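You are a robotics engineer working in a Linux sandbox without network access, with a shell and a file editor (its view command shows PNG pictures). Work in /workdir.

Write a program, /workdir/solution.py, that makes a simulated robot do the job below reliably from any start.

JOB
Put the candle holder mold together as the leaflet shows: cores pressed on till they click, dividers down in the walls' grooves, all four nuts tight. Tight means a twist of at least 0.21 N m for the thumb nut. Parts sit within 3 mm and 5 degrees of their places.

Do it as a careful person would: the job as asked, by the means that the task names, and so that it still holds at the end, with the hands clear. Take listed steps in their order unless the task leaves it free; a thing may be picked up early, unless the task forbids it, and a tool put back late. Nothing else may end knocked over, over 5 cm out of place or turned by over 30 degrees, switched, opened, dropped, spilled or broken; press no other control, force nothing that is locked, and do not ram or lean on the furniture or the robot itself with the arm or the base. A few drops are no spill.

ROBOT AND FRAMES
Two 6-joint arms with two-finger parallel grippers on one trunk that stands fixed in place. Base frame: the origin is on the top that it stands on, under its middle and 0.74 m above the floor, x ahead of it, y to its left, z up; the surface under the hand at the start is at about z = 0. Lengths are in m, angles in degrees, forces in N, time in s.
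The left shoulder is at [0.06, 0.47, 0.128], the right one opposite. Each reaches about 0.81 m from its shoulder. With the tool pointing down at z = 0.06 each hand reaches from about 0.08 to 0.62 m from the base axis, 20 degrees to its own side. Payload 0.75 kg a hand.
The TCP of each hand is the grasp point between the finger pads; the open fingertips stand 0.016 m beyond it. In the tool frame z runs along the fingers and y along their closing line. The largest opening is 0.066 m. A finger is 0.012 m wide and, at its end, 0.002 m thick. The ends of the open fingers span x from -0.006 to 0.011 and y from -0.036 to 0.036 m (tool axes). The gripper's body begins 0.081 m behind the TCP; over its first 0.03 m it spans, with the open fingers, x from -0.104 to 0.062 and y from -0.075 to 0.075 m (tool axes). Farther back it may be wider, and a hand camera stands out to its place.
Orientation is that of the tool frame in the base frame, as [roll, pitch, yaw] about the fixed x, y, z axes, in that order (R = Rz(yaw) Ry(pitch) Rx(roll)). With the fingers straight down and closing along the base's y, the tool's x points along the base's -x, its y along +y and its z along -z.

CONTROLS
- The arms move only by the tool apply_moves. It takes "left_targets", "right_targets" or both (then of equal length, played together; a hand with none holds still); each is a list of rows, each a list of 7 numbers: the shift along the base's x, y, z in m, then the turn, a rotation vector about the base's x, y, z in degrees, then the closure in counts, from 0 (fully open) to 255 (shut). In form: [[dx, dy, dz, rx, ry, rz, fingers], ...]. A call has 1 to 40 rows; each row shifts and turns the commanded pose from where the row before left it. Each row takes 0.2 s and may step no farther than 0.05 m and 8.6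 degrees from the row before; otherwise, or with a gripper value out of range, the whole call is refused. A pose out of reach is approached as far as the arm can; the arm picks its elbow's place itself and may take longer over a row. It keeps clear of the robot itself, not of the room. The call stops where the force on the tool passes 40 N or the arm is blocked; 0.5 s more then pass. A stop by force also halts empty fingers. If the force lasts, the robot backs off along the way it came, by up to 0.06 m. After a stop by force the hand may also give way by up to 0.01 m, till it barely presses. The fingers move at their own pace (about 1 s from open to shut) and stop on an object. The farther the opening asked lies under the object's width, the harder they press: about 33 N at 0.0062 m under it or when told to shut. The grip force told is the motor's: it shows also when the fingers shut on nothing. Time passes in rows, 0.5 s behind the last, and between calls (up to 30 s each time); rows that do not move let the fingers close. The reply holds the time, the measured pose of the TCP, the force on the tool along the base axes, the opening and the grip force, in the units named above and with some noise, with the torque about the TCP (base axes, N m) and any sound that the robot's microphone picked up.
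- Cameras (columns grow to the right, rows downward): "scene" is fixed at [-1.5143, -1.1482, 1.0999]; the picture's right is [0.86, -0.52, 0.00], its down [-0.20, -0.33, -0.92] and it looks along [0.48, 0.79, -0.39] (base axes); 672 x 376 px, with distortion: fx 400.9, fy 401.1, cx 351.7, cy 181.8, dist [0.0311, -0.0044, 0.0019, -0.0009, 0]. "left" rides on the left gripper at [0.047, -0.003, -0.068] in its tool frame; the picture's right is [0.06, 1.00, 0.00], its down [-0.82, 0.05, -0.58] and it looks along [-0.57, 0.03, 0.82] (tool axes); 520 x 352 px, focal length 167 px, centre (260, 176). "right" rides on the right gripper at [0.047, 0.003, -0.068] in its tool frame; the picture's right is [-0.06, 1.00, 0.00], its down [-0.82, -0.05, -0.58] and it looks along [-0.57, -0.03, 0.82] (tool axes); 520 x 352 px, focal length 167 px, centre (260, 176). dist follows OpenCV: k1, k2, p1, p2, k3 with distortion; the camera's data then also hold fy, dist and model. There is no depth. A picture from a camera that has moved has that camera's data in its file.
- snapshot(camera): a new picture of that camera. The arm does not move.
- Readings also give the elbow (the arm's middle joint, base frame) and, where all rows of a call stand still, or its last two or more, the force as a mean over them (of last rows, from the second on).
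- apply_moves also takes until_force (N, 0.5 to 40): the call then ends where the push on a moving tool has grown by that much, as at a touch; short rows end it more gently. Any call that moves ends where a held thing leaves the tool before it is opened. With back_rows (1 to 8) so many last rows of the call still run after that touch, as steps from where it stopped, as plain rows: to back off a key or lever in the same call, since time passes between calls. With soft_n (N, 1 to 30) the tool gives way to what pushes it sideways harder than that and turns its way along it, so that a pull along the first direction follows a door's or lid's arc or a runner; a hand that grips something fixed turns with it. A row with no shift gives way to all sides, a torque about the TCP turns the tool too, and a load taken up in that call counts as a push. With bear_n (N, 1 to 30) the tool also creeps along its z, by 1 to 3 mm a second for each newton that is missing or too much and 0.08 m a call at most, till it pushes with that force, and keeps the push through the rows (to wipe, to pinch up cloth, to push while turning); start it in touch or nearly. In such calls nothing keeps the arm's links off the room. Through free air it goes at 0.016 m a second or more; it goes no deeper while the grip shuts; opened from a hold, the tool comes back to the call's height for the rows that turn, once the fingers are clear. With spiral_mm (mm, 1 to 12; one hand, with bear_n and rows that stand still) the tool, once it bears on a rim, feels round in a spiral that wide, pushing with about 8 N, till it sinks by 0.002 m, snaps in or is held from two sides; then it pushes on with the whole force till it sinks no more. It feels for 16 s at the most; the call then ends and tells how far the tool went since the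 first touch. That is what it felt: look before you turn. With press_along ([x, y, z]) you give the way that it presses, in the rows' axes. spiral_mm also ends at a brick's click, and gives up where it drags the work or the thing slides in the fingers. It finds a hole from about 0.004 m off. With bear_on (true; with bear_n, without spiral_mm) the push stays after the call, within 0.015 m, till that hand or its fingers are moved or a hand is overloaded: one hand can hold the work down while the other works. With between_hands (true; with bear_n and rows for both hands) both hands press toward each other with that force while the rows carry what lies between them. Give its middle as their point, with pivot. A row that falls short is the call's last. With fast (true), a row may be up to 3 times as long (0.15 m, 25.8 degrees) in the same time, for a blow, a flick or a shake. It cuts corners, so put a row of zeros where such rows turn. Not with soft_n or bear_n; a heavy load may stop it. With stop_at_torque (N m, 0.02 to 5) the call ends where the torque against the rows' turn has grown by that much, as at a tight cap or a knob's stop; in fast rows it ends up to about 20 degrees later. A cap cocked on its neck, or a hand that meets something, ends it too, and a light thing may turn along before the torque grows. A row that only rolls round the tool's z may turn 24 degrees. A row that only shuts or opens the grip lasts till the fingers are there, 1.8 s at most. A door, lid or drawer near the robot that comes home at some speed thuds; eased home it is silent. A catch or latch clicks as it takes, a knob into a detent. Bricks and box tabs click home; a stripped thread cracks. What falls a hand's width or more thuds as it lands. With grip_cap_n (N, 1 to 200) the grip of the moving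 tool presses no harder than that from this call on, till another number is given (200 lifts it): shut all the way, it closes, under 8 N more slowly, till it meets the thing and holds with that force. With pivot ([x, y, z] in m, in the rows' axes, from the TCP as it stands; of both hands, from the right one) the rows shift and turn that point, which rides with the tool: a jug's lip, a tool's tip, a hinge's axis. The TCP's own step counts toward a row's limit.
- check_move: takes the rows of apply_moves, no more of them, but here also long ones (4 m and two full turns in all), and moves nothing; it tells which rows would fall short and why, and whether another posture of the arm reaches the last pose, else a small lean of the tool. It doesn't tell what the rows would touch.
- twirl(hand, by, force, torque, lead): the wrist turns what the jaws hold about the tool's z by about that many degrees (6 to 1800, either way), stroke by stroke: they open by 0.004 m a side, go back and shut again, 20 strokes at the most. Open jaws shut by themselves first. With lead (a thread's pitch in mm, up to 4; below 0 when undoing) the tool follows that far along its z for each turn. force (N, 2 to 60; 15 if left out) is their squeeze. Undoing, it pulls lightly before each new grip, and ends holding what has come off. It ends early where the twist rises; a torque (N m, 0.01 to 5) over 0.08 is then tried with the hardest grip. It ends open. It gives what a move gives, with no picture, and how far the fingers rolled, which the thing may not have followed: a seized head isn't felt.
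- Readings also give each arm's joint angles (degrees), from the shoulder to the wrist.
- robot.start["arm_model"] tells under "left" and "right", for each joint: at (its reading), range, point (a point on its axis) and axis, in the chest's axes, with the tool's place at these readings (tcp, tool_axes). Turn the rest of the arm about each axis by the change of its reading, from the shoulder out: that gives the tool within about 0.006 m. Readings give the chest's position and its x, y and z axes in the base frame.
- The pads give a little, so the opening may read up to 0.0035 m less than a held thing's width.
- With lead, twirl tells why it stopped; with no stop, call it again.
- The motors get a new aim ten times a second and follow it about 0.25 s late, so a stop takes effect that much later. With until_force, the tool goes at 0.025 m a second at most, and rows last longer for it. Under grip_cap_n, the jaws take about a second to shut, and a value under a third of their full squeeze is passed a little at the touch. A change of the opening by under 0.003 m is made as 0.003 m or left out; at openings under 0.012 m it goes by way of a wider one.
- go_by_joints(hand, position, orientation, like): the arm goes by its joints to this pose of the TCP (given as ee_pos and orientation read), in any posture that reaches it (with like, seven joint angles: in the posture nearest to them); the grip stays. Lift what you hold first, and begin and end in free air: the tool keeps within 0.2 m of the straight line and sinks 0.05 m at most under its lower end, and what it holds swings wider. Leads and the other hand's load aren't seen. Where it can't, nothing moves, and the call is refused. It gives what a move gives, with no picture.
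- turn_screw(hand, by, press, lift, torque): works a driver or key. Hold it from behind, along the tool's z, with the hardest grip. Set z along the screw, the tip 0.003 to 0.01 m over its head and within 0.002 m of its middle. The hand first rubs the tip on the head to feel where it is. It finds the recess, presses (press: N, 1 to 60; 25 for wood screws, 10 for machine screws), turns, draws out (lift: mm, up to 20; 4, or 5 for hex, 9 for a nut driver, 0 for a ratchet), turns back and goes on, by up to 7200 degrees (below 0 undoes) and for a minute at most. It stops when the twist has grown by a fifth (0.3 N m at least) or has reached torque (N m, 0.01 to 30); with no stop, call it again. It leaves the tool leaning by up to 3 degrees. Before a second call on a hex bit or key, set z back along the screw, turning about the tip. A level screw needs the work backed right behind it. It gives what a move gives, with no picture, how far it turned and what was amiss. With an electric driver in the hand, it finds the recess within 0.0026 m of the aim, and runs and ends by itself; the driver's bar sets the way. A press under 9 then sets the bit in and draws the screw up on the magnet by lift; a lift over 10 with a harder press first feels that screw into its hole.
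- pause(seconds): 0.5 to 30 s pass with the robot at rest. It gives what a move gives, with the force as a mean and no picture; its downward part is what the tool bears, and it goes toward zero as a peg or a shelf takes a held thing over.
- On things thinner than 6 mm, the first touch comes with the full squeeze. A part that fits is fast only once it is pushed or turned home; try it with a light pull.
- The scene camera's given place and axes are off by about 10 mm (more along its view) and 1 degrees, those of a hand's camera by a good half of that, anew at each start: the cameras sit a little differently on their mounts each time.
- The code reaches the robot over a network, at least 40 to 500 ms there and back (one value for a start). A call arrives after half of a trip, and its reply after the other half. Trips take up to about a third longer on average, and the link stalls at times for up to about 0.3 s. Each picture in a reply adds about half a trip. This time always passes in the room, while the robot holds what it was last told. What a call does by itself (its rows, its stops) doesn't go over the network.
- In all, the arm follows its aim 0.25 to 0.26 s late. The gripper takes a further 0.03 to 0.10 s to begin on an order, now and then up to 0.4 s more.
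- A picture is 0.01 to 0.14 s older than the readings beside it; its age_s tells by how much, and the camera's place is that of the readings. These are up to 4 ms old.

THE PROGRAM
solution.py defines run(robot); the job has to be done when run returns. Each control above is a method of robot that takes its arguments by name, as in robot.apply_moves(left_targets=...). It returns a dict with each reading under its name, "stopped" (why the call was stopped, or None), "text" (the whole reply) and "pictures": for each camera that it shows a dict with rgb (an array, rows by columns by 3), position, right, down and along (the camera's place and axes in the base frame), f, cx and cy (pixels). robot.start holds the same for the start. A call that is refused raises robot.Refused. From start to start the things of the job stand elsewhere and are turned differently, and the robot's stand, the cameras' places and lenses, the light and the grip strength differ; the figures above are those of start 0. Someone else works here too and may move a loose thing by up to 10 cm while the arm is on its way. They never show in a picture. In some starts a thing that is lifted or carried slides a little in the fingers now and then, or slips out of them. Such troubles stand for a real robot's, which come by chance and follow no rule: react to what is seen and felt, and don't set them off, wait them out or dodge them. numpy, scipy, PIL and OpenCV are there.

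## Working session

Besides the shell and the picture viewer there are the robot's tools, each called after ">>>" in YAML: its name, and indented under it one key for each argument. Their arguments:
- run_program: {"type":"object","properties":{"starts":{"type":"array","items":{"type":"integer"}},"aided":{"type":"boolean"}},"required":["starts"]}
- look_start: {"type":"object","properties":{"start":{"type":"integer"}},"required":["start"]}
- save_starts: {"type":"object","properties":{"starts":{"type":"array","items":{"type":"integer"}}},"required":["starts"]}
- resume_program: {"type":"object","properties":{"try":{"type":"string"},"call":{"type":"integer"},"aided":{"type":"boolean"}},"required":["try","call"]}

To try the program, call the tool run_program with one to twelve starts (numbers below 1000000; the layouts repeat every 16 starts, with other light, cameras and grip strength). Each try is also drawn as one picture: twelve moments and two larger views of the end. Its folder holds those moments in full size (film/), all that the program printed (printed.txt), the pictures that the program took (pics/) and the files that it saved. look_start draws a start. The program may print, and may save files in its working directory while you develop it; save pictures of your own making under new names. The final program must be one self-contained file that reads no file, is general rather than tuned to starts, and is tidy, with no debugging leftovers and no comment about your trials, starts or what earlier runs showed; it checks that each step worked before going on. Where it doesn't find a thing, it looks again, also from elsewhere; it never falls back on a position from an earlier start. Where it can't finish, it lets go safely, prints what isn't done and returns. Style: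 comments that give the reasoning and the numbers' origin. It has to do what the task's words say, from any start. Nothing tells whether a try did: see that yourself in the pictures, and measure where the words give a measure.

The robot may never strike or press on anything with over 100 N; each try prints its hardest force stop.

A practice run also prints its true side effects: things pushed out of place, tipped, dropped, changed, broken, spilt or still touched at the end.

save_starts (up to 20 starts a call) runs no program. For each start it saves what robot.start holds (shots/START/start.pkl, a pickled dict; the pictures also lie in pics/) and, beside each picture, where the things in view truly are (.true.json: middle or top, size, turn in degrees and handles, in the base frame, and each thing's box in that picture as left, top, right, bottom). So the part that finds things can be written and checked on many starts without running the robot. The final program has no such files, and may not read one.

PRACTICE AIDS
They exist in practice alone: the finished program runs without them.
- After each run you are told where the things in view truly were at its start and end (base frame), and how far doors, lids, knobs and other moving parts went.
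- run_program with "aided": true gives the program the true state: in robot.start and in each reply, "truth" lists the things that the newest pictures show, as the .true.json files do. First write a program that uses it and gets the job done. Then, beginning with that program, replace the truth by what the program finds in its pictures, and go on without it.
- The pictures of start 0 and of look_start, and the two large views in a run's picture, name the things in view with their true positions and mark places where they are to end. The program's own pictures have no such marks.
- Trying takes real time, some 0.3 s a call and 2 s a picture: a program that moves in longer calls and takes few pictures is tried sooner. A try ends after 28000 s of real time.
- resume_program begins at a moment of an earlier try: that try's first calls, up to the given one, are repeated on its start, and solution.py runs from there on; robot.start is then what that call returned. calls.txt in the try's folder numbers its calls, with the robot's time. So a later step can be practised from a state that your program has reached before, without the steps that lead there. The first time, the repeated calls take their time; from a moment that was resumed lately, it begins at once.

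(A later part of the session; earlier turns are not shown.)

```bash
cd /workdir; cat src/d_arm.py src/e_survey.py
```

```text
# ------------------------------------------------------------------------- the arms

# Each joint is a spring with friction, as step tests of the joints show: it stays put while
# it lies within HOLD of where the spring wants it, and trails by DRAG while it moves.
HOLD = np.array([0.35, 0.80, 0.60, 0.30, 0.35, 0.40]) * DEG
DRAG = np.array([0.22, 0.55, 0.37, 0.08, 0.08, 0.15]) * DEG
STIFFNESS = np.array([200.0, 200.0, 200.0, 40.0, 40.0, 40.0])   # N m / rad
# The longest distance from shoulder to wrist is 0.606 m; sag and friction need the rest.
WRIST_REACH = 0.594


def yaw_and_lean(rotation):
    """Split a tool's orientation into a turn about z and then a lean from straight down."""
    axis = np.cross(-UP, rotation[:, 2])
    sine = np.linalg.norm(axis)
    lean = axis / (sine + 1e-12) * math.atan2(sine, -rotation[2, 2])
    yaw = yaw_of(turn(-lean) @ rotation @ TOOL_DOWN)
    return yaw, turn(-yaw * UP) @ lean


def tool_pose(position, yaw, pitch=0.0):
    """The tool with its camera looking toward `yaw`, the fingers pitched that way by `pitch`."""
    return frame(turn(yaw * UP) @ turn([0, -pitch, 0]) @ TOOL_DOWN, position)


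def pose_in(reply, side):
    roll, pitch, yaw = np.radians(reply[side + "_orientation"])
    return frame(turn(yaw * UP) @ turn([0, pitch, 0]) @ turn([roll, 0, 0]), reply[side + "_ee_pos"])


class Arm(Chain):
    """One arm with its camera.  Poses outside this class are true ones, not readings."""

    def __init__(self, robot, side):
        super().__init__(side)
        self.robot, self.side = robot, side
        self.offsets, self.closure, self.snaps = np.zeros(6), 0, 0
        self.balance, self.dazzled, self.mask_margin, self.pairs = np.ones(3), False, 16, []
        self.note(robot.start)
        self.drag = DRAG
        self.rest = self.joints   # the readings at which the joints' springs would be slack
        self.nominal_mount = self.mount = np.eye(4)
        self.shift = np.zeros(3)
        self.pairs.append((self.reading, View(self, robot.start["pictures"][side], 0).reported))
        self.relate_camera()
        self.mount = self.nominal_mount

    def note(self, reply):
        self.reply, self.reading = reply, pose_in(reply, self.side)
        self.joints = self.joints_for(self.reading)
        self.opening = reply[self.side + "_gripper_width"]
        self.force = np.array(reply[self.side + "_force"])  # DEV
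        self.snaps += "snap" in reply["text"]
        return reply

    @property
    def tool(self):
        return self.forward(self.joints + self.offsets)[0]

    def relate_camera(self):
        """The reported camera rides on the reported tool, plus a small fixed shift in the base."""
        slopes = np.concatenate([np.c_[tool[:3, :3], np.eye(3)] for tool, _ in self.pairs]
                                + [np.c_[np.zeros((3, 3)), 0.2 * np.eye(3)]])
        spans = np.concatenate([camera[:3, 3] - tool[:3, 3] for tool, camera in self.pairs] + [np.zeros(3)])
        place, self.shift = np.split(np.linalg.lstsq(slopes, spans, rcond=None)[0], 2)
        rotation = np.mean([tool[:3, :3].T @ camera[:3, :3] for tool, camera in self.pairs], axis=0)
        self.nominal_mount = frame(turn(turn_vector(rotation)), place)

    def reading_behind(self, camera):
        return upright(*-self.shift) @ camera @ inverse(self.nominal_mount)

    def look(self):
        view = View(self, self.robot.snapshot(camera=self.side)["pictures"][self.side], self.opening)
        self.pairs.append((self.reading, view.reported))
        return view

    def reaches(self, pose, roll_margin=12 * DEG):
        joints = self.joints_for(pose) - self.offsets
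        margin = np.r_[[4 * DEG] * 5, roll_margin]
        return (np.all(joints > JOINT_LOW + margin) and np.all(joints < JOINT_HIGH - margin)
                and joints[4] > 20 * DEG and np.linalg.norm(self.wrist(pose)) < WRIST_REACH)

    def path(self, goal, step):
        """Poses on a straight line to the goal; the hand turns the way that its last joint allows."""
        start = self.tool
        (yaw, lean), (end_yaw, end_lean) = yaw_and_lean(start[:3, :3]), yaw_and_lean(goal[:3, :3])
        change = self.sense * (self.joints_for(goal) - self.joints - self.offsets)
        rough = change[0] - change[5]
        swing = rough + wrap(end_yaw - yaw - rough)
        shift = goal[:3, 3] - start[:3, 3]
        angle = abs(swing) + np.linalg.norm(end_lean - lean)
        count = math.ceil(max(np.linalg.norm(shift) / step, angle / (6 * DEG), 1))
        # Rows at both ends are shorter, which spares a held part the jolt.
        shares = np.cumsum([0.5] + [1] * (count - 1) + [0.5]) / count if count > 1 else [1.0]
        return [frame(turn((yaw + s * swing) * UP) @ turn(lean + s * (end_lean - lean)) @ TOOL_DOWN,
                      start[:3, 3] + s * shift) for s in shares]

    def aim(self, rest):
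        """The commanded pose under which gravity lets the arm hang at these joint readings."""
        elbow = UPPER_ARM[0] * math.cos(rest[1]) + UPPER_ARM[2] * math.sin(rest[1])
        forearm = FOREARM * math.sin(rest[1] + rest[2])
        # Degrees of sag per m of lever, fitted to commands and readings.
        sag = np.array([0, 1.5 * forearm + 4.0 * elbow, 2.4 * forearm, 0, 0, 0]) * DEG
        return self.forward(rest - sag)[0]

    def drive(self, rests, **options):
        """Play one row for each of these rest points."""
        for first in range(0, len(rests), 40):
            batch = rests[first:first + 40]
            aims = [self.aim(rest) for rest in [self.rest, *batch]]
            rows = [np.r_[b[:3, 3] - a[:3, 3], turn_vector(b[:3, :3] @ a[:3, :3].T) / DEG].tolist()
                    + [self.closure] for a, b in zip(aims, aims[1:])]
            try:
                self.note(self.robot.apply_moves(**{self.side + "_targets": rows}, **options))
            except self.robot.Refused as refusal:
                raise Trouble(f"a move of the {self.side} arm was refused: {refusal}") from refusal
            self.rest = batch[-1]
            if "out of reach" in self.reply["text"]:
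                self.rest = self.joints
                raise Trouble(f"the {self.side} arm fell short of its aim")
            if self.reply["stopped"]:
                self.rest = self.joints
                if "stop_at_torque" not in options or "torque" not in self.reply["stopped"]:
                    raise Trouble(f"the {self.side} arm stopped: {self.reply['stopped']}")
                return

    def track(self, goals, step):
        """Joint readings along straight lines through the goals."""
        start = self.joints
        track = [start]
        for goal in goals:
            track += [self.joints_for(pose) - self.offsets for pose in self.path(goal, step)]
            self.joints = track[-1]
        self.joints = start
        return track

    def move(self, *goals, step=0.03, touching=False, **options):
        """Go to the goals in turn, leading each joint by its drag.

        The lead is taken back at the end, so that the arm does not creep on."""
        track = self.track(goals, step)
        rests, lead = [], np.zeros(6)
        for before, joints in zip(track, track[1:]):
            lead = np.clip(lead + 4 * (joints - before), -self.drag, self.drag)
            rests.append(joints + lead)
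        self.drive(rests + [rests[-1]] * 2 + [track[-1]], **options)
        if not touching:
            # Where a sliding joint came to rest tells how far off its spring and drag are reckoned.
            slid = np.abs(track[-1] - track[max(0, len(track) - 5)]) > 0.3 * DEG
            miss = slid * np.clip(self.joints - track[-1], -HOLD, HOLD)
            self.drag = np.clip(self.drag - 0.12 * miss * np.sign(lead), DRAG / 2, HOLD)
            self.rest = self.joints + np.clip(self.rest + 0.7 * miss - self.joints, -HOLD, HOLD)

    def error(self, goal):
        return goal[:3, 3] - self.tool[:3, 3]

    def press(self, force, point=(0, 0, 0)):
        """Let the joints' springs push a point of the tool downward from where it is."""
        tool, motions = self.forward(self.joints + self.offsets)
        rise = motions[2] + np.cross(motions[3:].T, carry(tool, point))[:, 2]
        rest = self.joints - force * rise / STIFFNESS
        self.drive(list(np.linspace(self.rest, rest, 4)[1:]) + [rest] * 2)

    def set_opening(self, opening, **options):
        self.closure = int(round(255 * (1 - np.clip(opening / FULL_OPENING, 0, 1))))
        self.drive([self.rest], **options)


# -------------------------------------------------------------------------- survey

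# Tool places (x, |y|, pitch) at 0.24 m height from which each arm sees its half of the table.
SURVEY = ((0.26, 0.38, 0), (0.42, 0.37, 14), (0.42, 0.17, 14), (0.29, 0.13, 0), (0.16, 0.21, -4))
SURVEY_HEIGHT = 0.24
# Hand turn against the arm's direction, height and pitch, for seeing one place from all sides.
POSTURES = ((-120, 0.21, 0), (-60, 0.15, -12), (0, 0.14, 12), (55, 0.22, 10), (120, 0.16, -6))


def park_pose(arm):
    return tool_pose((0.24, -0.42 * arm.sense, SURVEY_HEIGHT), 0)


def survey(arm, round_):
    """Pictures of the arm's half of the table; each round takes them from other angles."""
    views, yaw = [], (0, 30, -30)[round_ % 3] * arm.sense * DEG
    arm.move(park_pose(arm))
    arm.set_opening(FULL_OPENING)
    for x, y, pitch in SURVEY:
        arm.move(tool_pose((x, -y * arm.sense, SURVEY_HEIGHT), yaw, pitch * DEG), step=0.04)
        views.append(arm.look())
    arm.move(park_pose(arm), step=0.04)
    return views


def balance_colours(arm, views):
    """Scale the channels so that the brown paper, which fills most of the table, has its standard colour."""
    table, samples = lattice((0.1, 0.5), (-0.5, 0.5), (0, 0)), []
    for view in views:
        local = carry(inverse(view.camera), table)
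        pixels = view.project(local)
        column, row = pixels[view.shows(pixels) & (local[:, 2] > 0.02)].astype(int).T
        samples.append(view.raw[row, column] + 1.0)
    samples = np.concatenate(samples)
    red, green, blue = (samples * TABLE_COLOUR / np.median(samples, axis=0)).T
    paper = (red > green) & (red < 1.35 * green) & (blue > 0.6 * green) & (blue < 0.9 * green)
    level = np.median(samples[paper & (green > 70)], axis=0)
    # An overexposed channel goes by the others.  Paper that burns out wholly looks like a wall.
    arm.balance = np.where(level > CLIPPED, np.min(TABLE_COLOUR / level), TABLE_COLOUR / level)
    arm.dazzled = np.mean(samples.min(axis=1) > CLIPPED) > 0.3


def find_mount(arm, views):
    """Place the camera on the hand by the fingers' edges, which are the same in every picture."""
    blend = copy.copy(views[0])
    blend.raw = np.percentile([view.raw for view in views], 75, axis=0)
    for reach in (28, 16, 8, 4, 2):
        adjust([arm], finger_sightings([blend], reach), [], reach)
    arm.mask_margin = 3
    for view in views:
        view.update()


def viewpoint(arm, place, roll, height, pitch):
    """The tool pose with one of the POSTURES from which the camera sees a place on the table."""
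    toward = place - arm.shoulder
    pose = tool_pose((0, 0, height), math.atan2(toward[1], toward[0]) + arm.sense * roll * DEG, pitch * DEG)
    ray = pose[:3, :3] @ [-0.3, 0, 1]   # the middle of the picture's free part
    eye = carry(pose, arm.mount[:3, 3])
    pose[:2, 3] = place[:2] - (eye - ray * eye[2] / ray[2])[:2]
    return pose


def calibration_views(arm, plate):
    """Look at the plate with the hand turned all ways: that tells each joint's offset apart."""
    views = []
    for posture in POSTURES:
        pose = viewpoint(arm, plate.pose[:3, 3], *posture)
        pose[0, 3] = np.clip(pose[0, 3], 0.2, 0.36)   # clear of the mast and of the leaflet
        while not arm.reaches(raised(pose, 0.02), 0) and abs(pose[1, 3]) < 0.3:
            pose[1, 3] -= 0.01 * arm.sense
        arm.move(pose, step=0.04)
        views.append(arm.look())
    arm.move(park_pose(arm), step=0.04)
    return views


def rough_plate(views):
    evidence = from_above(colour_evidence(views, "plate"), PLATE_TOP)
    matches = best_matches(evidence, SIZE["plate"], False, 1, 0.2)
    if not matches:
        raise Trouble("the base plate is not in sight")
    return Part("plate", matches[0][1])


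def calibrate_on_plate(arms, views, plate):
    """Match the plate in each view by itself, from coarse to fine; then match all views at once."""
    for shift, angle, reaches in ((0.015, 4 * DEG, (26, 14, 7, 3)), (0.008, 2 * DEG, (14, 7, 3)),
                                  (0.003, 0.5 * DEG, (5, 3))):
        sightings = finger_sightings(views, 3)
        for view in views:
            fit = Fit(plate, [view], plate.pose, camera_doubt(view, plate.pose, shift, angle), reaches)
            if fit.good(60, 0.7):
                sightings.append((sight(view, plate, fit.pose, 2), plate))
        for reach in (24, 3):
            adjust(arms, sightings, [plate], reach)
        for view in views:
            view.update()
    if any(sum(sighting.view.arm is arm for sighting, part in sightings if part) < 3 for arm in arms):
        raise Trouble("too few pictures show the base plate clearly to calibrate on it")


def find_leaflet(views):
    """The leaflet's easel as a solid.  Seen from above, its foot is where the white paper begins."""
    width, slope, height, depth = 0.42, 20 * DEG, 0.29, 0.08   # an A3 sheet, leaning back
    evidence = from_above(colour_evidence(views, "paper"), 0.005)
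    evidence[:int((0.44 - MAP_CORNER[0]) / CELL)] = -1   # the grey plate and walls lie nearer
    strip = 0.03
    for _, foot in best_matches(evidence, (width, strip), False, 5, 0.2):
        foot = foot @ upright(0, 0, 0, -math.pi / 2)
        if foot[0, 3] < 0.63 and abs(foot[1, 3]) < 0.2 and abs(yaw_of(foot)) < 25 * DEG:
            sheet = foot @ upright(-strip / 2, 0) @ frame(turn([0, slope, 0]))
            return [(sheet @ upright(depth / 2, 0, height / 2), np.array([depth, width, height]) / 2, False)]
    return []
```

```bash
cd /workdir; cat src/f_plan.py src/g_bench.py
```

```text
# ------------------------------------------------------------------------ planning

# The hand behind the fingers, in the tool frame: rail, camera, motor box and wrist.
HAND_BODY = np.concatenate([lattice((-0.03, 0.03), (-0.08, 0.08), (-0.115, -0.07)),
                            lattice((0.03, 0.065), (-0.015, 0.015), (-0.095, -0.065)),
                            lattice((-0.12, -0.04), (-0.033, 0.033), (-0.15, -0.095)),
                            lattice((-0.04, 0.04), (-0.04, 0.04), (-0.22, -0.16))])
# The table, then the robot itself: the mast's foot, joint and column, and the arms' bases.
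FIXTURES = [(upright(0.3, 0, -0.058), np.array([1, 1, 0.05]), False),
            (upright(0, 0, 0.02), np.array([0.056, 0.056, 0.025]), True),
            (upright(0, 0, 0.08), np.array([0.044, 0.044, 0.035]), True),
            (frame(turn([0, -12 * DEG, 0]), (-0.04, 0, 0.3)), np.array([0.022, 0.022, 0.2]), True),
            (upright(0.06, 0.47, 0.09), np.array([0.065, 0.065, 0.09]), True),
            (upright(0.06, -0.47, 0.09), np.array([0.065, 0.065, 0.09]), True)]
TRAVEL_HEIGHT = STUD_TOP + 0.022   # of the lowest point of the hand and its load

PAD = np.array([0.002, 0, 0.011])   # where the finger pads press, in the tool frame
# The pads' height on each part: the fingertips then clear the table, the rack and the cores.
PAD_HEIGHT = {"core": 0.009, "nut": 0.008, "wall": 0.027, "divider": 0.028}
# At a lying divider the tips touch its floor.
LYING_PAD_HEIGHT = {"core": 0.025, "nut": 0.017, "wall": 0.010, "divider": 0.0045}
# The room between a part and each finger while the hand comes to it, and while it leaves.
COMING, LEAVING = 0.009, 0.005
LEANS = np.array([0, -10, 10, -18, 18, -25, 25, -32, 32]) * DEG
# Two hands on one wall or divider lean away from each other, each this far from its middle.
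SHARED_LEANS, SHARED_SHIFT = LEANS[5:7], 0.013
SHOVE_RUN = 0.01   # how far behind a part the fingertips come down to shove it


def hand_points(*openings, touching=False):
    """Points all over the hand; without the last 5 mm of the fingers if those may be `touching`."""
    heights = (0.005 * touching, 0.008, 0.016, 0.028, 0.042, 0.06)
    fingers = [(x, s * y, TIP_Z - h) for opening in openings for h in heights for s in (-1, 1)
               for x in np.linspace(-0.004 - 0.33 * h, 0.010 + 0.2 * h, 3)
               for y in (opening / 2, opening / 2 + 0.003 + 0.43 * h)]
    return np.r_[fingers, HAND_BODY]


def aloft(pose, points):
    """The pose raised until these points of it pass over everything on the table."""
    return raised(pose, max(0.0, TRAVEL_HEIGHT - carry(pose, points)[:, 2].min()))


def grip_pose(part, flip, lean, along, shallow):
    """The tool in a part's frame.  It can lean only about the line on which the fingers close."""
    height = part.size[2] - 0.001 if shallow else (LYING_PAD_HEIGHT if part.lying else PAD_HEIGHT)[part.kind]
    pad = PAD * [part.kind != "nut" or part.lying, 1, 1]   # a nut lies on the wrist's axis
    return tool_pose((along, 0, height + 0.003 * abs(math.sin(lean))), flip, lean) @ upright(*-pad)


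def all_grips(arms, part, shallow=False):
    """The ways to hold a part: arm, flip, lean, shift along it, and whether by its very top.

    The last two are for a part that does not stand free."""
    flips = (0.0, math.pi) if part.lying or part.kind == "wall" else (0.0,)
    shifts = {"wall": 1, "divider": 2}.get(part.kind, 0) * (part.lying or part.floor is None)
    alongs = np.arange(-shifts, shifts + 1) * SHARED_SHIFT
    return list(itertools.product(arms, flips, LEANS, alongs, [shallow]))


def shared_grips(arms, part):
    """The grips that leave room on a part for the other hand."""
    leans = LEANS[:1] if part.kind in ROUND else SHARED_LEANS
    return [(arm, flip, lean, -SHARED_SHIFT * np.sign(lean * math.cos(flip)), False)
            for arm, flip, lean in itertools.product(arms, (0.0, math.pi), leans)]


class Obstacles:
    def __init__(self, solids):
        self.into = np.array([inverse(pose)[:3] for pose, _, _ in solids])
        self.half = np.array([half for _, half, _ in solids])[:, :, None]
        self.round = np.array([round_ for _, _, round_ in solids])

    def gaps(self, points):
        """The distance from each solid to the nearest of the points."""
        local = np.abs(self.into[:, :, :3] @ points.T + self.into[:, :, 3:])
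        local[self.round, 0] = np.hypot(local[self.round, 0], local[self.round, 1])
        local[self.round, 1] = 0
        return np.sqrt(np.sum(np.maximum(local - self.half, 0) ** 2, axis=1).min(axis=1))

    def crowding(self, points, margin=0.014):
        """0 where all is farther off than the margin, and 1 for each solid that is touched."""
        return np.sum(np.maximum(1 - self.gaps(points) / margin, 0) ** 2)


def stance_cost(arm, tool, hand, load, obstacles):
    """How awkward a tool pose is: stretched, folded, twisted or hemmed in.  Infinite if impossible."""
    high = aloft(tool, load)
    if not (arm.reaches(high) and arm.reaches(tool)):
        return math.inf
    points = carry(tool, hand)
    if obstacles.gaps(points).min() < 0.002:
        return math.inf
    reach, roll = np.linalg.norm(arm.wrist(high)), abs(arm.joints_for(tool)[5])
    return ((max(reach - 0.55, 0) / 0.05) ** 2 + (max(0.24 - reach, 0) / 0.08) ** 2
            + 0.2 * (roll / JOINT_HIGH[5]) ** 2 + 4 * obstacles.crowding(points))


def stances(grips, part, pose, room, obstacles, whim=0.0):
    """For each grip, the least cost of holding the part at this pose, and the spin for it.

    A `whim` adds that much chance to the costs, so that what has failed is tried another way."""
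    # The fingers count both open and half shut, so that nothing else gets between them.
    table, hand = {}, hand_points(part.size[1] + 2 * room, part.size[1] + room, touching=part.lying)
    for arm, flip, lean, along, shallow in grips:
        grip = grip_pose(part, flip, lean, along, shallow)
        load = carry(inverse(grip), part.points())
        cost, spin = min((stance_cost(arm, pose @ upright(0, 0, 0, spin) @ grip, hand, load, obstacles)
                          + whim * random.random(), spin) for spin in part.spins())
        # Leaning forward lowers the camera, which then judges places less well.
        cost += (lean / (20 * DEG)) ** 2 * (0.6 if lean > 0 else 0.3) + (along / 0.02) ** 2
        if cost < math.inf:
            table[arm, flip, lean, along, shallow] = cost, spin
    return table


def least_cost(table):
    return min((cost for cost, _ in table.values()), default=math.inf)


class Transfer:
    """The cheapest way for one hand to take a part from one table of stances to another."""

    def __init__(self, part, source, target, place):
        self.part, self.source, self.target, self.cost = part, source, target, math.inf
        for key in source:
            if key in target and source[key][0] + target[key][0] < self.cost:
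                self.cost, self.arm = source[key][0] + target[key][0], key[0]
                self.grip, self.spin = grip_pose(part, *key[1:]), source[key][1]
                self.place = place @ upright(0, 0, 0, target[key][1])


def free_spots(part, obstacles):
    """Poses on the bare table between the arms where the part could stand for a while."""
    yaws = np.arange(8 if part.lying else {"wall": 8, "divider": 4}.get(part.kind, 1)) * 45 * DEG
    spots = [upright(x, y, 0, yaw) for x in np.arange(0.12, 0.45, 0.035)
             for y in np.arange(-0.315, 0.32, 0.035) for yaw in yaws]
    points = part.points()
    # Farther out lie the finished mosaic pieces and the tools, which are not mapped.
    return [spot for spot in spots if np.abs(carry(spot, points)[:, 1]).max() < 0.36
            and obstacles.gaps(carry(spot, points))[1:].min() > 0.018]


def plan_shove(arms, part, obstacles, opening, level):
    """The best straight push that takes a part out into the open: the arm, and its first and last pose.

    The fingertips are `opening` apart, and push a little under that share of the part's height."""
    # They may graze what the part lies on.  It rides over what is low, and what its rim grazes guides it.
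    hand, points = hand_points(opening) - 0.003 * UP, carry(part.pose, part.points())
    middle, now, pushes = part.middle(), obstacles.crowding(points, 0.03), []
    inside = middle + 0.7 * np.maximum(points - middle, [-1, -1, 0]) + 0.003 * UP
    for angle, aside, flip, lean, arm in itertools.product(
            np.arange(60) * 6 * DEG, (0, -0.3, 0.3), np.arange(4) * 90 * DEG, np.radians([0, -18, 18]), arms):
        heading = yaw_of(part.pose) + angle
        way = np.array([math.cos(heading), math.sin(heading), 0])
        tips = carry(part.pose, part.size * [0, aside, level]) - 0.0018 * UP
        tips += way * (np.min((points - tips) @ way) - TIP_X[1] - SHOVE_RUN)
        start = tool_pose(tips, heading + flip, lean) @ upright(0, 0, -TIP_Z)
        # With the tips square to the middle of one of its sides, a part does not turn away.
        strain = (stance_cost(arm, start, hand, hand, obstacles)
                  + 2 * abs(math.sin(2 * angle)) + 2 * abs(math.sin(flip)) + 3 * abs(aside) + abs(lean))
        for stroke in np.arange(0.005, 0.25, 0.005):
            end, slide = upright(*way * stroke) @ start, way * max(stroke - SHOVE_RUN, 0)
            if (strain == math.inf or slide.any() and obstacles.gaps(inside + slide).min() == 0
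                    or stance_cost(arm, end, hand, hand, obstacles) == math.inf):
                break
            crowding = obstacles.crowding(points + slide, 0.03)
            if crowding < now - 0.2:
                pushes.append((strain + 10 * (crowding + stroke), arm, start, end))
    return min(pushes, key=lambda push: push[0])[1:] if pushes else None


def route(arm, goal, points, obstacles):
    """Way points to a goal: up, across and down; by way of the open middle if turning needs room."""
    def erect(pose):   # tilted by more than any grip leans, the wrist could not turn all the way round
        return pose if tilt_of(pose) < 38 * DEG else tool_pose(pose[:3, 3], yaw_and_lean(pose[:3, :3])[0])
    start, end = aloft(erect(arm.tool), points), aloft(erect(goal), points)
    ways = [[start, end]]
    for x, y in ((0.27, 0.12), (0.27, 0.22), (0.27, 0.33), (0.2, 0.25)):
        hubs = [frame(pose[:3, :3], (x, -y * arm.sense, pose[2, 3])) for pose in (start, end)]
        if all(arm.reaches(hub, 0) for hub in hubs):
            ways.append([start, *hubs, end])

    def cost(way):
        track = arm.track(way, 0.03)[len(arm.track(way[:1], 0.03)):]
        tools = [arm.forward(joints + arm.offsets)[0] for joints in track]
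        return sum(0.002 + 0.05 * (not arm.reaches(tool, 0)) + obstacles.crowding(carry(tool, points), 0.02)
                   for tool in tools)
    return min(ways, key=cost) + [goal]


# ----------------------------------------------------------- keeping track of things

class Bench:
    """The arms, and what is known of the things on the table."""

    def __init__(self, robot):
        self.arms = [Arm(robot, side) for side in ("left", "right")]
        self.plate, self.loose, self.leaflet, self.rack = None, [], [], []
        self.lost = []     # parts that are missing, each where it was last seen
        self.busy = None   # the arm that is out of its parking place
        self.rounds = 0    # how often the table has been surveyed

    @property
    def parts(self):
        return [self.plate, *self.plate.riders, *self.loose]

    def fitted(self, *kinds):
        return [rider for rider in self.plate.riders if rider.kind in kinds]

    def missing(self, kind):
        return COUNT[kind] - sum(part.kind == kind for part in self.parts)

    def on_mold(self, part):
        points = carry(inverse(self.plate.pose) @ part.pose, part.points())
        return np.any(np.all(np.abs(points[:, :2]) < self.plate.size[:2] / 2 - 0.01, axis=1))

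    def obstacles(self, *but, clutter=False):
        solids = FIXTURES + self.leaflet + self.rack + solids_of(self.parts, *but)
        if clutter:
            # Clear cups, hard to see and 0.11 m high, may stand beyond the farthest part.
            edge = max([0.525] + [part.pose[0, 3] + 0.06 for part in self.loose])
            solids.append((upright(edge + 0.2, 0, 0.05), np.array([0.2, 0.7, 0.06]), False))
        return Obstacles(solids)

    def travel(self, arm, goal, load=None):
        """Take the hand to a pose over the top of everything, once the other hand has made way."""
        if self.busy is not arm:
            self.park()
        self.busy, points = arm, hand_points(FULL_OPENING)
        if load:
            points = np.r_[points, carry(inverse(arm.tool) @ load.pose, load.points())]
        arm.move(*route(arm, goal, points, self.obstacles(load)), step=0.016 if load else 0.03)

    def park(self):
        if self.busy:
            self.travel(self.busy, park_pose(self.busy))
        self.busy = None

    def survey(self):
        self.rounds += 1
        return [view for arm in self.arms for view in survey(arm, self.rounds - 1)]

    def calibrate(self):
        """Find the cameras on the hands, the joints' offsets, and everything on the table."""
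        for arm in self.arms:
            arm.move(park_pose(arm))
        views = self.survey()
        for arm in self.arms:
            own = [view for view in views if view.arm is arm]
            balance_colours(arm, own)
            find_mount(arm, own)
        plate = rough_plate(views)
        for arm in self.arms:
            views += calibration_views(arm, plate)
            on_mount = step_between(arm.nominal_mount, arm.mount)
            arm.relate_camera()
            arm.mount = nudge(arm.nominal_mount, on_mount)
        for view in views:
            view.update()
        calibrate_on_plate(self.arms, views, plate)
        self.plate = plate
        # The parts that a first search finds sharpen the calibration for the second.
        for _ in range(2):
            self.find_loose(views)
            refine_calibration(self.arms, views, self.parts, (3, 2))
        self.leaflet = find_leaflet(views)
        # The rack is a block 0.018 m high with a slot every 0.036 m.
        self.rack = [(part.pose @ upright(0, 0, 0.003), np.array([0.031, 0.018, 0.009]), False)
                     for part in self.loose if part.floor == RACK_FLOOR]
        log_truth(self)  # DEV

    def find_loose(self, views):
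        """List the parts that stand upright on the table or in the rack."""
        self.loose = []
        for kind in ("wall", "core", "nut", "divider"):
            floors = (RACK_FLOOR, 0.0) if kind == "divider" else (0.0,)
            for part in [part for floor in floors for part in detect(kind, views, self.parts, floor)]:
                part.floor = min(floors, key=lambda floor: abs(floor - part.pose[2, 3]))
                if (self.missing(kind) and abs(part.pose[2, 3] - part.floor) < 0.004
                        and not self.knows(part) and not self.on_mold(part)):
                    part.put(part.level_pose())
                    self.loose.append(part)
        log('loose', [(p.kind, (p.pose[:3, 3] * 1e3).round().tolist()) for p in self.loose])  # DEV

    def knows(self, part):
        return any(other.kind == part.kind and np.linalg.norm(other.middle() - part.middle()) < 0.02
                   for other in self.parts)

    def find_mold(self, views):
        """Try the plate where it was, where its colour is, and under any wall at a fitted one's height."""
        def likely(kind, height):
            evidence = from_above(colour_evidence(views, kind), height, 2)
            return [pose for _, pose in best_matches(evidence, SIZE[kind], False, COUNT[kind], 0.1)]
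        before, fits = self.plate.level_pose(), []
        under_walls = [wall @ upright(0, s * STUD_Y) for wall in likely("wall", WALL_TOP) for s in (-1, 1)]
        for guess in [before] + likely("plate", PLATE_TOP) + under_walls:
            if guess[:3, 0] @ before[:3, 0] < 0:
                guess = guess @ upright(0, 0, 0, math.pi)
            self.plate.put(guess)
            fits.append(Fit(self.plate, views, guess, spread(0.01, 0.001, 0.1 * DEG, 3 * DEG), (8, 4, 2),
                            self.plate.riders, [self.plate] + self.fitted("core", "wall")))
        best = max(fits, key=lambda fit: fit.matched * fit.share)
        found = best.good(100, 0.5)
        self.plate.put(best.pose if found else before)
        log('find_mold', [(f.matched, f.expected) for f in fits], best.pose[:2, 3] * 1e3)  # DEV
        if not found:
            raise Trouble("the mold is not in sight")

    def look_around(self, place):
        """Near pictures of a place from all sides that the nearer arm can get to."""
        arm = min(self.arms, key=lambda arm: np.linalg.norm(place - arm.shoulder))
        views, hand, obstacles = [], hand_points(FULL_OPENING), self.obstacles()
        for posture in POSTURES:
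            pose = viewpoint(arm, place, *posture)
            if stance_cost(arm, pose, hand, hand, obstacles) < 3:
                self.travel(arm, pose)
                views.append(arm.look())
        return views

    def take_stock(self):
        """Look over the whole table anew, and closely wherever a part that is missing was last."""
        self.park()
        views, before = self.survey(), self.loose + self.lost
        self.find_mold(views)
        self.find_loose(views)
        self.lost = [part for part in before if self.missing(part.kind) and not self.knows(part)]
        for kind in SEATS:   # a part that has never been seen is sought from the mold outward
            if self.missing(kind) > sum(part.kind == kind for part in self.lost):
                self.lost.append(Part(kind, self.plate.pose))
        for part in list(self.lost):
            if self.missing(part.kind):
                views += self.look_around(part.middle())
                found = detect_fallen(part, views, self.parts)
                log('fallen', part.kind, found and (found.lying, found.middle() * 1e3, round(tilt_of(found.pose) / DEG), round(yaw_of(found.pose) / DEG)))  # DEV
                if found:
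                    self.loose.append(found)
                    self.lost.remove(part)
        log_truth(self)  # DEV

    def shove(self, part):
        """Push a part that lies hemmed in out into the open; tells whether there was a way."""
        # Two fingertips at half its height keep it straight.  Shut, they reach it over a wall's top.
        for opening, level in ((0.014, 0.5), (0.0, 1.0)):
            push = plan_shove(self.arms, part, self.obstacles(part, clutter=True), opening, level)
            log('plan shove', part.kind, level, push and (push[0].side, push[1][:3, 3] * 1e3, push[2][:3, 3] * 1e3))  # DEV
            if push:
                arm, start, end = push
                self.travel(arm, raised(start, 0.045))
                arm.set_opening(opening)
                for goal in (start, end):
                    arm.move(goal, step=0.005, touching=True, until_force=12)
                state(arm, 'shoved', end)  # DEV
                keep(self, arm.look(), 'shoved')  # DEV
                part.put(upright(*end[:3, 3] - start[:3, 3]) @ part.pose)
                return True
        return False

    def locate(self, view, part, shift=0.004, members=None, share=0.6):
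        """Correct a part's place by a near view, in which it is known to about `shift`."""
        if part is self.plate and not members:
            members = [part] + self.fitted("core", "wall")
        if part.floor is None:
            guess, covariance = part.pose, spread(shift, shift / 2, 2 * DEG, 2 * DEG)
        else:
            guess, covariance = part.level_pose(), spread(shift, 0.0005, 0.05 * DEG, shift / 0.2)
        fit = Fit(part, [view], guess, covariance + camera_doubt(view, guess, 0.0005, 0.15 * DEG),
                  (10, 5, 3, 2) if shift > 0.002 else (4, 3, 2), self.parts, members)
        log_fit('locate', part, guess, fit)  # DEV
        if fit.good(share=share):
            part.put(fit.pose)
        return fit
```

```bash
cd /workdir; sed -n 1,330p src/h_job.py
```

```text
# ------------------------------------------------------------------------- the job

# The height above its seat at which a part first meets its pin, studs or grooves,
ENTRY = {"core": PIN_TOP - PLATE_TOP, "wall": STUD_TOP - PLATE_TOP, "divider": SIZE["wall"][2],
         "nut": STUD_TOP - WALL_TOP}
# how far off it may be and still go in, and how far from its middle it is guided.
CAPTURE = {"core": 0.0011, "wall": 0.002, "divider": 0.0008, "nut": 0.002}
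GUIDED_AT = {"core": 0.0, "wall": STUD_X, "divider": SIZE["divider"][0] / 2, "nut": 0.0}
NUT_START = 0.008   # above its seat, where a nut rests on the first turn of the thread
HANDOVER = (0.29, 0.0, 0.2)   # in easy reach of both arms, and well above the mold
FULL_GRIP = 200   # N; this lifts the cap
# The twist to be read at a tight nut: the 0.21 N m asked, 0.05 N m of friction in the wrist,
# and twice the reading's noise.
TIGHT = 0.32


def guided_ends(kind, pose):
    return carry(pose, np.outer((1, -1), (GUIDED_AT[kind], 0, 0)))


class HoleSearch:
    """Where an opening may truly be, around where it is seen, given the places that missed it."""

    def __init__(self, capture):
        self.places = np.mgrid[-16:17, -16:17].reshape(2, -1).T * 0.00025
        self.capture = capture
        self.belief = np.exp(-0.5 * np.sum(self.places ** 2, axis=1) / (0.7 * capture) ** 2)

    def hit(self, place):
        """The chance that a part coming down at this place goes in, for each place of the opening."""
        distance = np.linalg.norm(self.places - place, axis=-1)
        return 0.6 / (1 + (distance / self.capture) ** 4)

    def missed(self, place):
        self.belief *= 1 - self.hit(place)

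    def best(self):
        return self.places[np.argmax(self.hit(self.places[:, None]) @ self.belief)]


class Hold:
    """A part in a hand, from picking it up to letting it go."""

    def __init__(self, bench, arm, part, grip):
        self.bench, self.arm, self.part, self.grip = bench, arm, part, grip
        self.held = inverse(grip)   # the part in the tool frame

    def goal(self, pose):
        return pose @ inverse(self.held)

    def follow(self):
        self.part.put(self.arm.tool @ self.held)

    def holds(self):
        """Whether the fingers are shut on the part's width; the pads give a little."""
        return self.arm.closure == 255 and -0.004 < self.arm.opening - self.part.size[1] < 0.0015

    def inspect(self, room):
        """Open the fingers for the part, and look at it from close by."""
        self.arm.set_opening(self.part.size[1] + 2 * room)
        view = self.arm.look()
        # Half of the edges will do, as something of its own colour may lie behind it.
        found = self.bench.locate(view, self.part, share=0.45).good(share=0.45)
        keep(self.bench, view, 'above')  # DEV
        if not found:
            raise Trouble(f"the {self.part.kind} is not where it was")
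        return view

    def pick_up(self, room):
        """Take the part from above.  Tells False if it turns out to lie the other way up."""
        part = self.part
        self.bench.travel(self.arm, self.goal(raised(part.pose, 0.045)))
        view = self.inspect(room)
        # A core's socket is at least 0.6 darker than its face; shadows are under 0.1.
        if part.kind == "core" and part.round and part.flipped != (darkness(part, [view], [(0, 0)]) > 0.35):
            part.flipped = not part.flipped
            log('FLIPPED core', part.flipped)  # DEV
            return False
        self.take(UP)
        return True

    def take(self, back):
        """Come to the part from the side `back`, and shut."""
        arm, part = self.arm, self.part
        goal = self.goal(part.pose)
        arm.move(upright(*0.02 * back) @ goal)
        arm.move(goal, step=0.008, touching=part.lying)
        state(arm, 'at', goal)  # DEV
        if np.linalg.norm(arm.error(goal)) > 0.002:
            arm.move(goal, touching=part.lying)
            state(arm, 'again', goal)  # DEV
        if np.linalg.norm(arm.error(goal)) > 0.005:
            raise Trouble(f"something is in the way of the fingers at the {part.kind}")
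        self.held = inverse(arm.tool) @ part.pose
        arm.set_opening(0, grip_cap_n=FULL_GRIP)
        state(arm, 'shut', goal)  # DEV
        if not self.holds():
            raise Trouble(f"the fingers did not close on the {part.kind}")
        self.follow()

    def hand_over(self):
        """Pass the part to the other hand, a quarter turn nearer to upright; returns the new Hold.

        One hand cannot roll a part that far, as its body would meet the table.  So each of the
        two tilts by half of the quarter turn, toward its own side."""
        bench, giver, part = self.bench, self.arm, self.part
        taker = next(arm for arm in bench.arms if arm is not giver)
        place = upright(*HANDOVER, 0 if taker.side == "left" else math.pi) @ frame(turn([45 * DEG, 0, 0]))
        # On a round part the two hands' fingers cross: one pair has the faces, the other the rim.
        cross = upright(0, 0, 0, 90 * DEG * part.round)
        bench.travel(giver, self.goal(place @ cross), part)
        self.look()
        on_side = frame(turn([-90 * DEG, 0, 0]), part.size * [0, -0.5, 0.5])
        rolled = Part(part.kind, part.pose @ inverse(cross) @ on_side, lying=part.flipped)
        rolled.floor = None
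        grips = [grip_pose(rolled, flip + 90 * DEG * rolled.round, lean, along, False)
                 for _, flip, lean, along, _ in shared_grips([taker], rolled) if along * self.grip[0, 3] <= 0]
        grip = min(grips, key=lambda grip: abs(taker.joints_for(rolled.pose @ grip)[5]))
        hold, leaver, index = Hold(bench, taker, rolled, grip), taker, bench.loose.index(part)
        try:
            bench.loose[index] = rolled
            taker.move(*(hold.goal(rolled.pose) @ upright(0, 0, -back) for back in (0.15, 0.045)))
            hold.inspect(0.012)
            hold.take(-taker.tool[:3, 2])
            leaver, bench.busy = giver, taker
        finally:
            bench.loose[index] = rolled if leaver is giver else part
            leaver.set_opening(leaver.opening + 2 * LEAVING)
            leaver.move(leaver.tool @ upright(0, 0, -0.04), step=0.01)
            leaver.move(leaver.tool @ upright(0, 0, -0.1), park_pose(leaver))
        return hold

    def look(self):
        """Measure how the part lies in the fingers.  It can slide and pivot between the pads only."""
        view, part = self.arm.look(), self.part
        slip = step_between(np.eye(4), self.held @ self.grip) * [1, 0, 1, 0, 1, 0]
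        held = nudge(np.eye(4), slip) @ inverse(self.grip)
        # Its weight and the work push it up or down.  A round part is more apt to shift sideways,
        # and a long one to pivot.
        down = view.tool[2, :3] * [-1, 0, -1]
        shift, swing = (0.002, 1.5 * DEG) if part.kind in ROUND else (0.0007, 3 * DEG)
        covariance = np.diag(np.square([shift, 0.0003, shift, 0.3 * DEG, swing, 0.3 * DEG]))
        covariance[:3, :3] += 0.003 ** 2 * np.outer(down, down)
        lever = adjoint(inverse(held) @ upright(*PAD))

        def fit_from(slid, pivot):
            guess = view.tool @ frame(turn([0, pivot * DEG, 0]), PAD + slid * down) @ upright(*-PAD) @ held
            return Fit(part, [view], guess, lever @ covariance @ lever.T, (8, 4, 3, 2), self.bench.parts)
        fit, share = fit_from(0, 0), 0.6
        if not fit.good(share=share):
            # It may have slid or pivoted far, but to believe that takes a better match.
            fits = [fit_from(slid, pivot) for slid in (0, 0.005, 0.01) for pivot in (0, -15, 15)]
            fit, share = max(fits, key=lambda fit: fit.matched * fit.share), 0.7
        log_fit('inhand', part, view.tool @ self.held, fit)  # DEV
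        if fit.good(share=share):
            self.held = inverse(view.tool) @ fit.pose
        self.follow()
        return view

    def let_go(self):
        arm = self.arm
        arm.press(0)
        self.follow()
        arm.set_opening(self.part.size[1] + 2 * LEAVING)
        arm.move(aloft(arm.tool, hand_points(arm.opening)), step=0.012)

    def set_down(self, place):
        """Stand the part on the table, and see that it stays standing."""
        bench, arm, part = self.bench, self.arm, self.part
        bench.travel(arm, self.goal(raised(place, 0.025)), part)
        self.look()
        arm.move(self.goal(raised(place, -0.001)), step=0.004, touching=True)
        arm.press(5, self.held[:3, 3])
        self.follow()
        state(arm, 'down', self.goal(place))  # DEV
        if part.pose[2, 3] > 0.005:
            raise Trouble(f"something lies where the {part.kind} was to stand")
        self.let_go()
        part.floor, view = 0.0, arm.look()
        if not bench.locate(view, part).good():
            raise Trouble(f"the {part.kind} does not stand where it was put")
        if part.kind == "wall" and not part.lying:
            face_grooves(part, [view])

    def put_aside(self):
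        """Set the part down on the free spot that suits the present grip best."""
        part, obstacles = self.part, self.bench.obstacles(self.part, clutter=True)
        hand, load = hand_points(part.size[1] + 2 * COMING), carry(self.held, part.points())
        spots = [spot @ upright(0, 0, 0, spin) for spot in free_spots(part, obstacles)
                 for spin in part.spins()]
        costs = [stance_cost(self.arm, self.goal(spot), hand, load, obstacles) + gap(spot, part.pose)
                 + obstacles.crowding(carry(spot, part.points()), 0.04) for spot in spots]
        if min(costs, default=math.inf) == math.inf:
            raise Trouble(f"there is no room to put the {part.kind} down")
        self.set_down(spots[np.argmin(costs)])

    def aim(self, seat, shift=0.001):
        """Measure the part and the mold in one picture; returns the part's place over its seat."""
        bench = self.bench
        view = self.look()
        fit = bench.locate(view, bench.plate, shift)
        if self.part.kind == "divider":
            bench.locate(view, bench.plate, 0.0005, bench.fitted("wall"))
        keep(bench, view, 'aim', self.part)  # DEV
        if fit.expected > 60 and fit.share < 0.3:
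            raise Trouble("the mold is not where it was")
        return self.over(seat)

    def over(self, seat):
        """The part's level offset from its seat, and the height of its higher end."""
        self.follow()
        ends = guided_ends(self.part.kind, inverse(self.bench.plate.pose @ seat) @ self.part.pose)
        return ends[:, :2].mean(axis=0), ends[:, 2].max()

    def seat_goal(self, seat, offset, height):
        return self.goal(self.bench.plate.pose @ seat @ upright(*offset, height))

    def enter(self, seat):
        """Bring the part onto its pin, studs or grooves; where it lands on a rim, lift and try beside."""
        bench, arm, kind = self.bench, self.arm, self.part.kind
        entry, search = ENTRY[kind], HoleSearch(CAPTURE[kind])
        bench.travel(arm, self.seat_goal(seat, (0, 0), TRAVEL_HEIGHT - seat[2, 3]), self.part)
        self.aim(seat, 0.004)
        # Coming in from the side keeps the first joint sliding; it would stick on a small correction.
        outward = self.part.pose[:3, 3] - arm.shoulder
        aside = upright(*np.cross(UP, outward) / np.linalg.norm(outward) * 0.005)
        misses = np.zeros(2)
        for attempt in range(10):
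            # One miss may be chance or a skid on the rim; what keeps coming back is the arm's habit.
            offset = search.best()
            aim = offset - misses / (attempt + 1.5)
            arm.move(aside @ self.seat_goal(seat, aim, entry + 0.014), step=0.012)
            self.aim(seat)
            arm.move(self.seat_goal(seat, aim, entry + 0.007), self.seat_goal(seat, aim, entry - 0.007),
                     step=0.003, touching=True)
            log('  landed', kind, attempt, 'aim', aim * 1e3, 'at', self.over(seat)[0] * 1e3, round((self.over(seat)[1] - entry) * 1e3, 1))  # DEV
            landed, height = self.aim(seat)
            log('  seen', landed * 1e3, round((height - entry) * 1e3, 1))  # DEV
            if height < entry - (0.002 if kind == "nut" else 0.003) and self.go_home(seat):
                return
            search.missed(offset)
            misses += np.clip(landed - aim, -0.004, 0.004)
            arm.move(self.seat_goal(seat, self.over(seat)[0], entry + 0.006), step=0.004, touching=True)
        raise Trouble(f"the {kind} does not go into its place")

    def go_home(self, seat):
        """Take a part that has entered all the way down; tells whether it got there."""
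        arm, kind, middle = self.arm, self.part.kind, self.held[:3, 3]
        if kind == "nut":
            for force in (6, 10, 14):   # the stud's cone has to push the arm aside against its friction
                arm.press(force, middle)
                log('  nut at', force, self.over(seat))  # DEV
                if self.over(seat)[1] < ENTRY[kind] - 0.005:
                    return True
            return False
        if kind == "core":
            snaps = arm.snaps
            for force in range(6, 35, 4):   # it clicks at about 17 N, and friction takes up to 10 N
                arm.press(force, middle)
                log('  press', force, self.over(seat), arm.force)  # DEV
                if arm.snaps > snaps:
                    return True
            arm.press(0)
            return False
        # Walls and dividers slide freely once both ends are in: go on for as long as they follow.
        height = self.over(seat)[1]
        while height > 0.005:
            below = max(height - 0.02, -0.001)
            arm.move(self.seat_goal(seat, self.over(seat)[0], below), step=0.004, touching=True)
            before, height = height, self.aim(seat)[1]
            log('  sunk', round(height * 1e3, 1), self.over(seat)[0] * 1e3, arm.force)  # DEV
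            if height > before - 0.004:
                break
        if height > 0.012:
            return False
        arm.press(8 if height < 0.005 else 14, middle)   # this squares it if only one end is down
        return True

    def fit(self, seat):
        """Put the part in its seat, let go, and make sure that it sits there; tells whether it does."""
        bench, part = self.bench, self.part
        self.enter(seat)
        self.let_go()
        view = self.arm.look()
        mold_seen = bench.locate(view, bench.plate, 0.002).good()
        seat = raised(seat, NUT_START * (part.kind == "nut"))
        part.put(bench.plate.pose @ seat)
        keep(bench, view, 'done', part)  # DEV
        if mold_seen and part.kind != "core":   # a core has proved itself by its click
            # Studs or grooves hold it to about 1 mm, so only its height is in question.
            fit = Fit(part, [view], part.pose, spread(0.001, 0.004, 1.5 * DEG, 1 * DEG), (8, 5, 3, 2))
            log_fit('check', part, part.pose, fit)  # DEV
            height = guided_ends(part.kind, inverse(part.pose) @ fit.pose)[:, 2].max()
            if not (fit.good(share=0.5) and height < 0.0045):
                raise Trouble(f"the {part.kind} has not stayed in its place")
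            if part.kind == "nut" and height < -0.6 * NUT_START:
                # Upside down it looks the same, but finds no thread and slides down to the wall.
                part.pose, part.floor, part.flipped = fit.pose, None, True
                log('FLIPPED nut')  # DEV
                return False
        part.seat, part.floor = seat, None
        bench.loose.remove(part)
        bench.plate.riders.append(part)
        return True


class Wrench:
    """A hand that turns a nut down its stud, stroke by stroke, with its last joint."""

    def __init__(self, bench, nut):
        self.bench, self.nut = bench, nut
        self.opening = nut.size[1] + 2 * COMING
        obstacles, hand = bench.obstacles(nut), hand_points(self.opening)
        sweeps = []
        for arm in bench.arms:
            rolls = np.arange(-160, 161, 10) * DEG
            free = [stance_cost(arm, self.tool_at(arm, roll, 0), hand, hand, obstacles) < math.inf
                    and obstacles.gaps(carry(self.tool_at(arm, roll, 0), HAND_BODY)).min() > 0.012
                    for roll in rolls]
            for first in range(len(rolls)):
                count = (free[first:] + [False]).index(False)
                if count > 3:
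                    span = rolls[[first, first + count - 1]]
                    reach = np.linalg.norm(arm.wrist(self.tool_at(arm, 0, 0)))
                    sweeps.append((min(span[1] - span[0], 240 * DEG) - 5 * reach, arm, span))
        if not sweeps:
            raise Trouble("no hand has room to turn the nut")
        _, self.arm, span = max(sweeps, key=lambda sweep: sweep[0])
```

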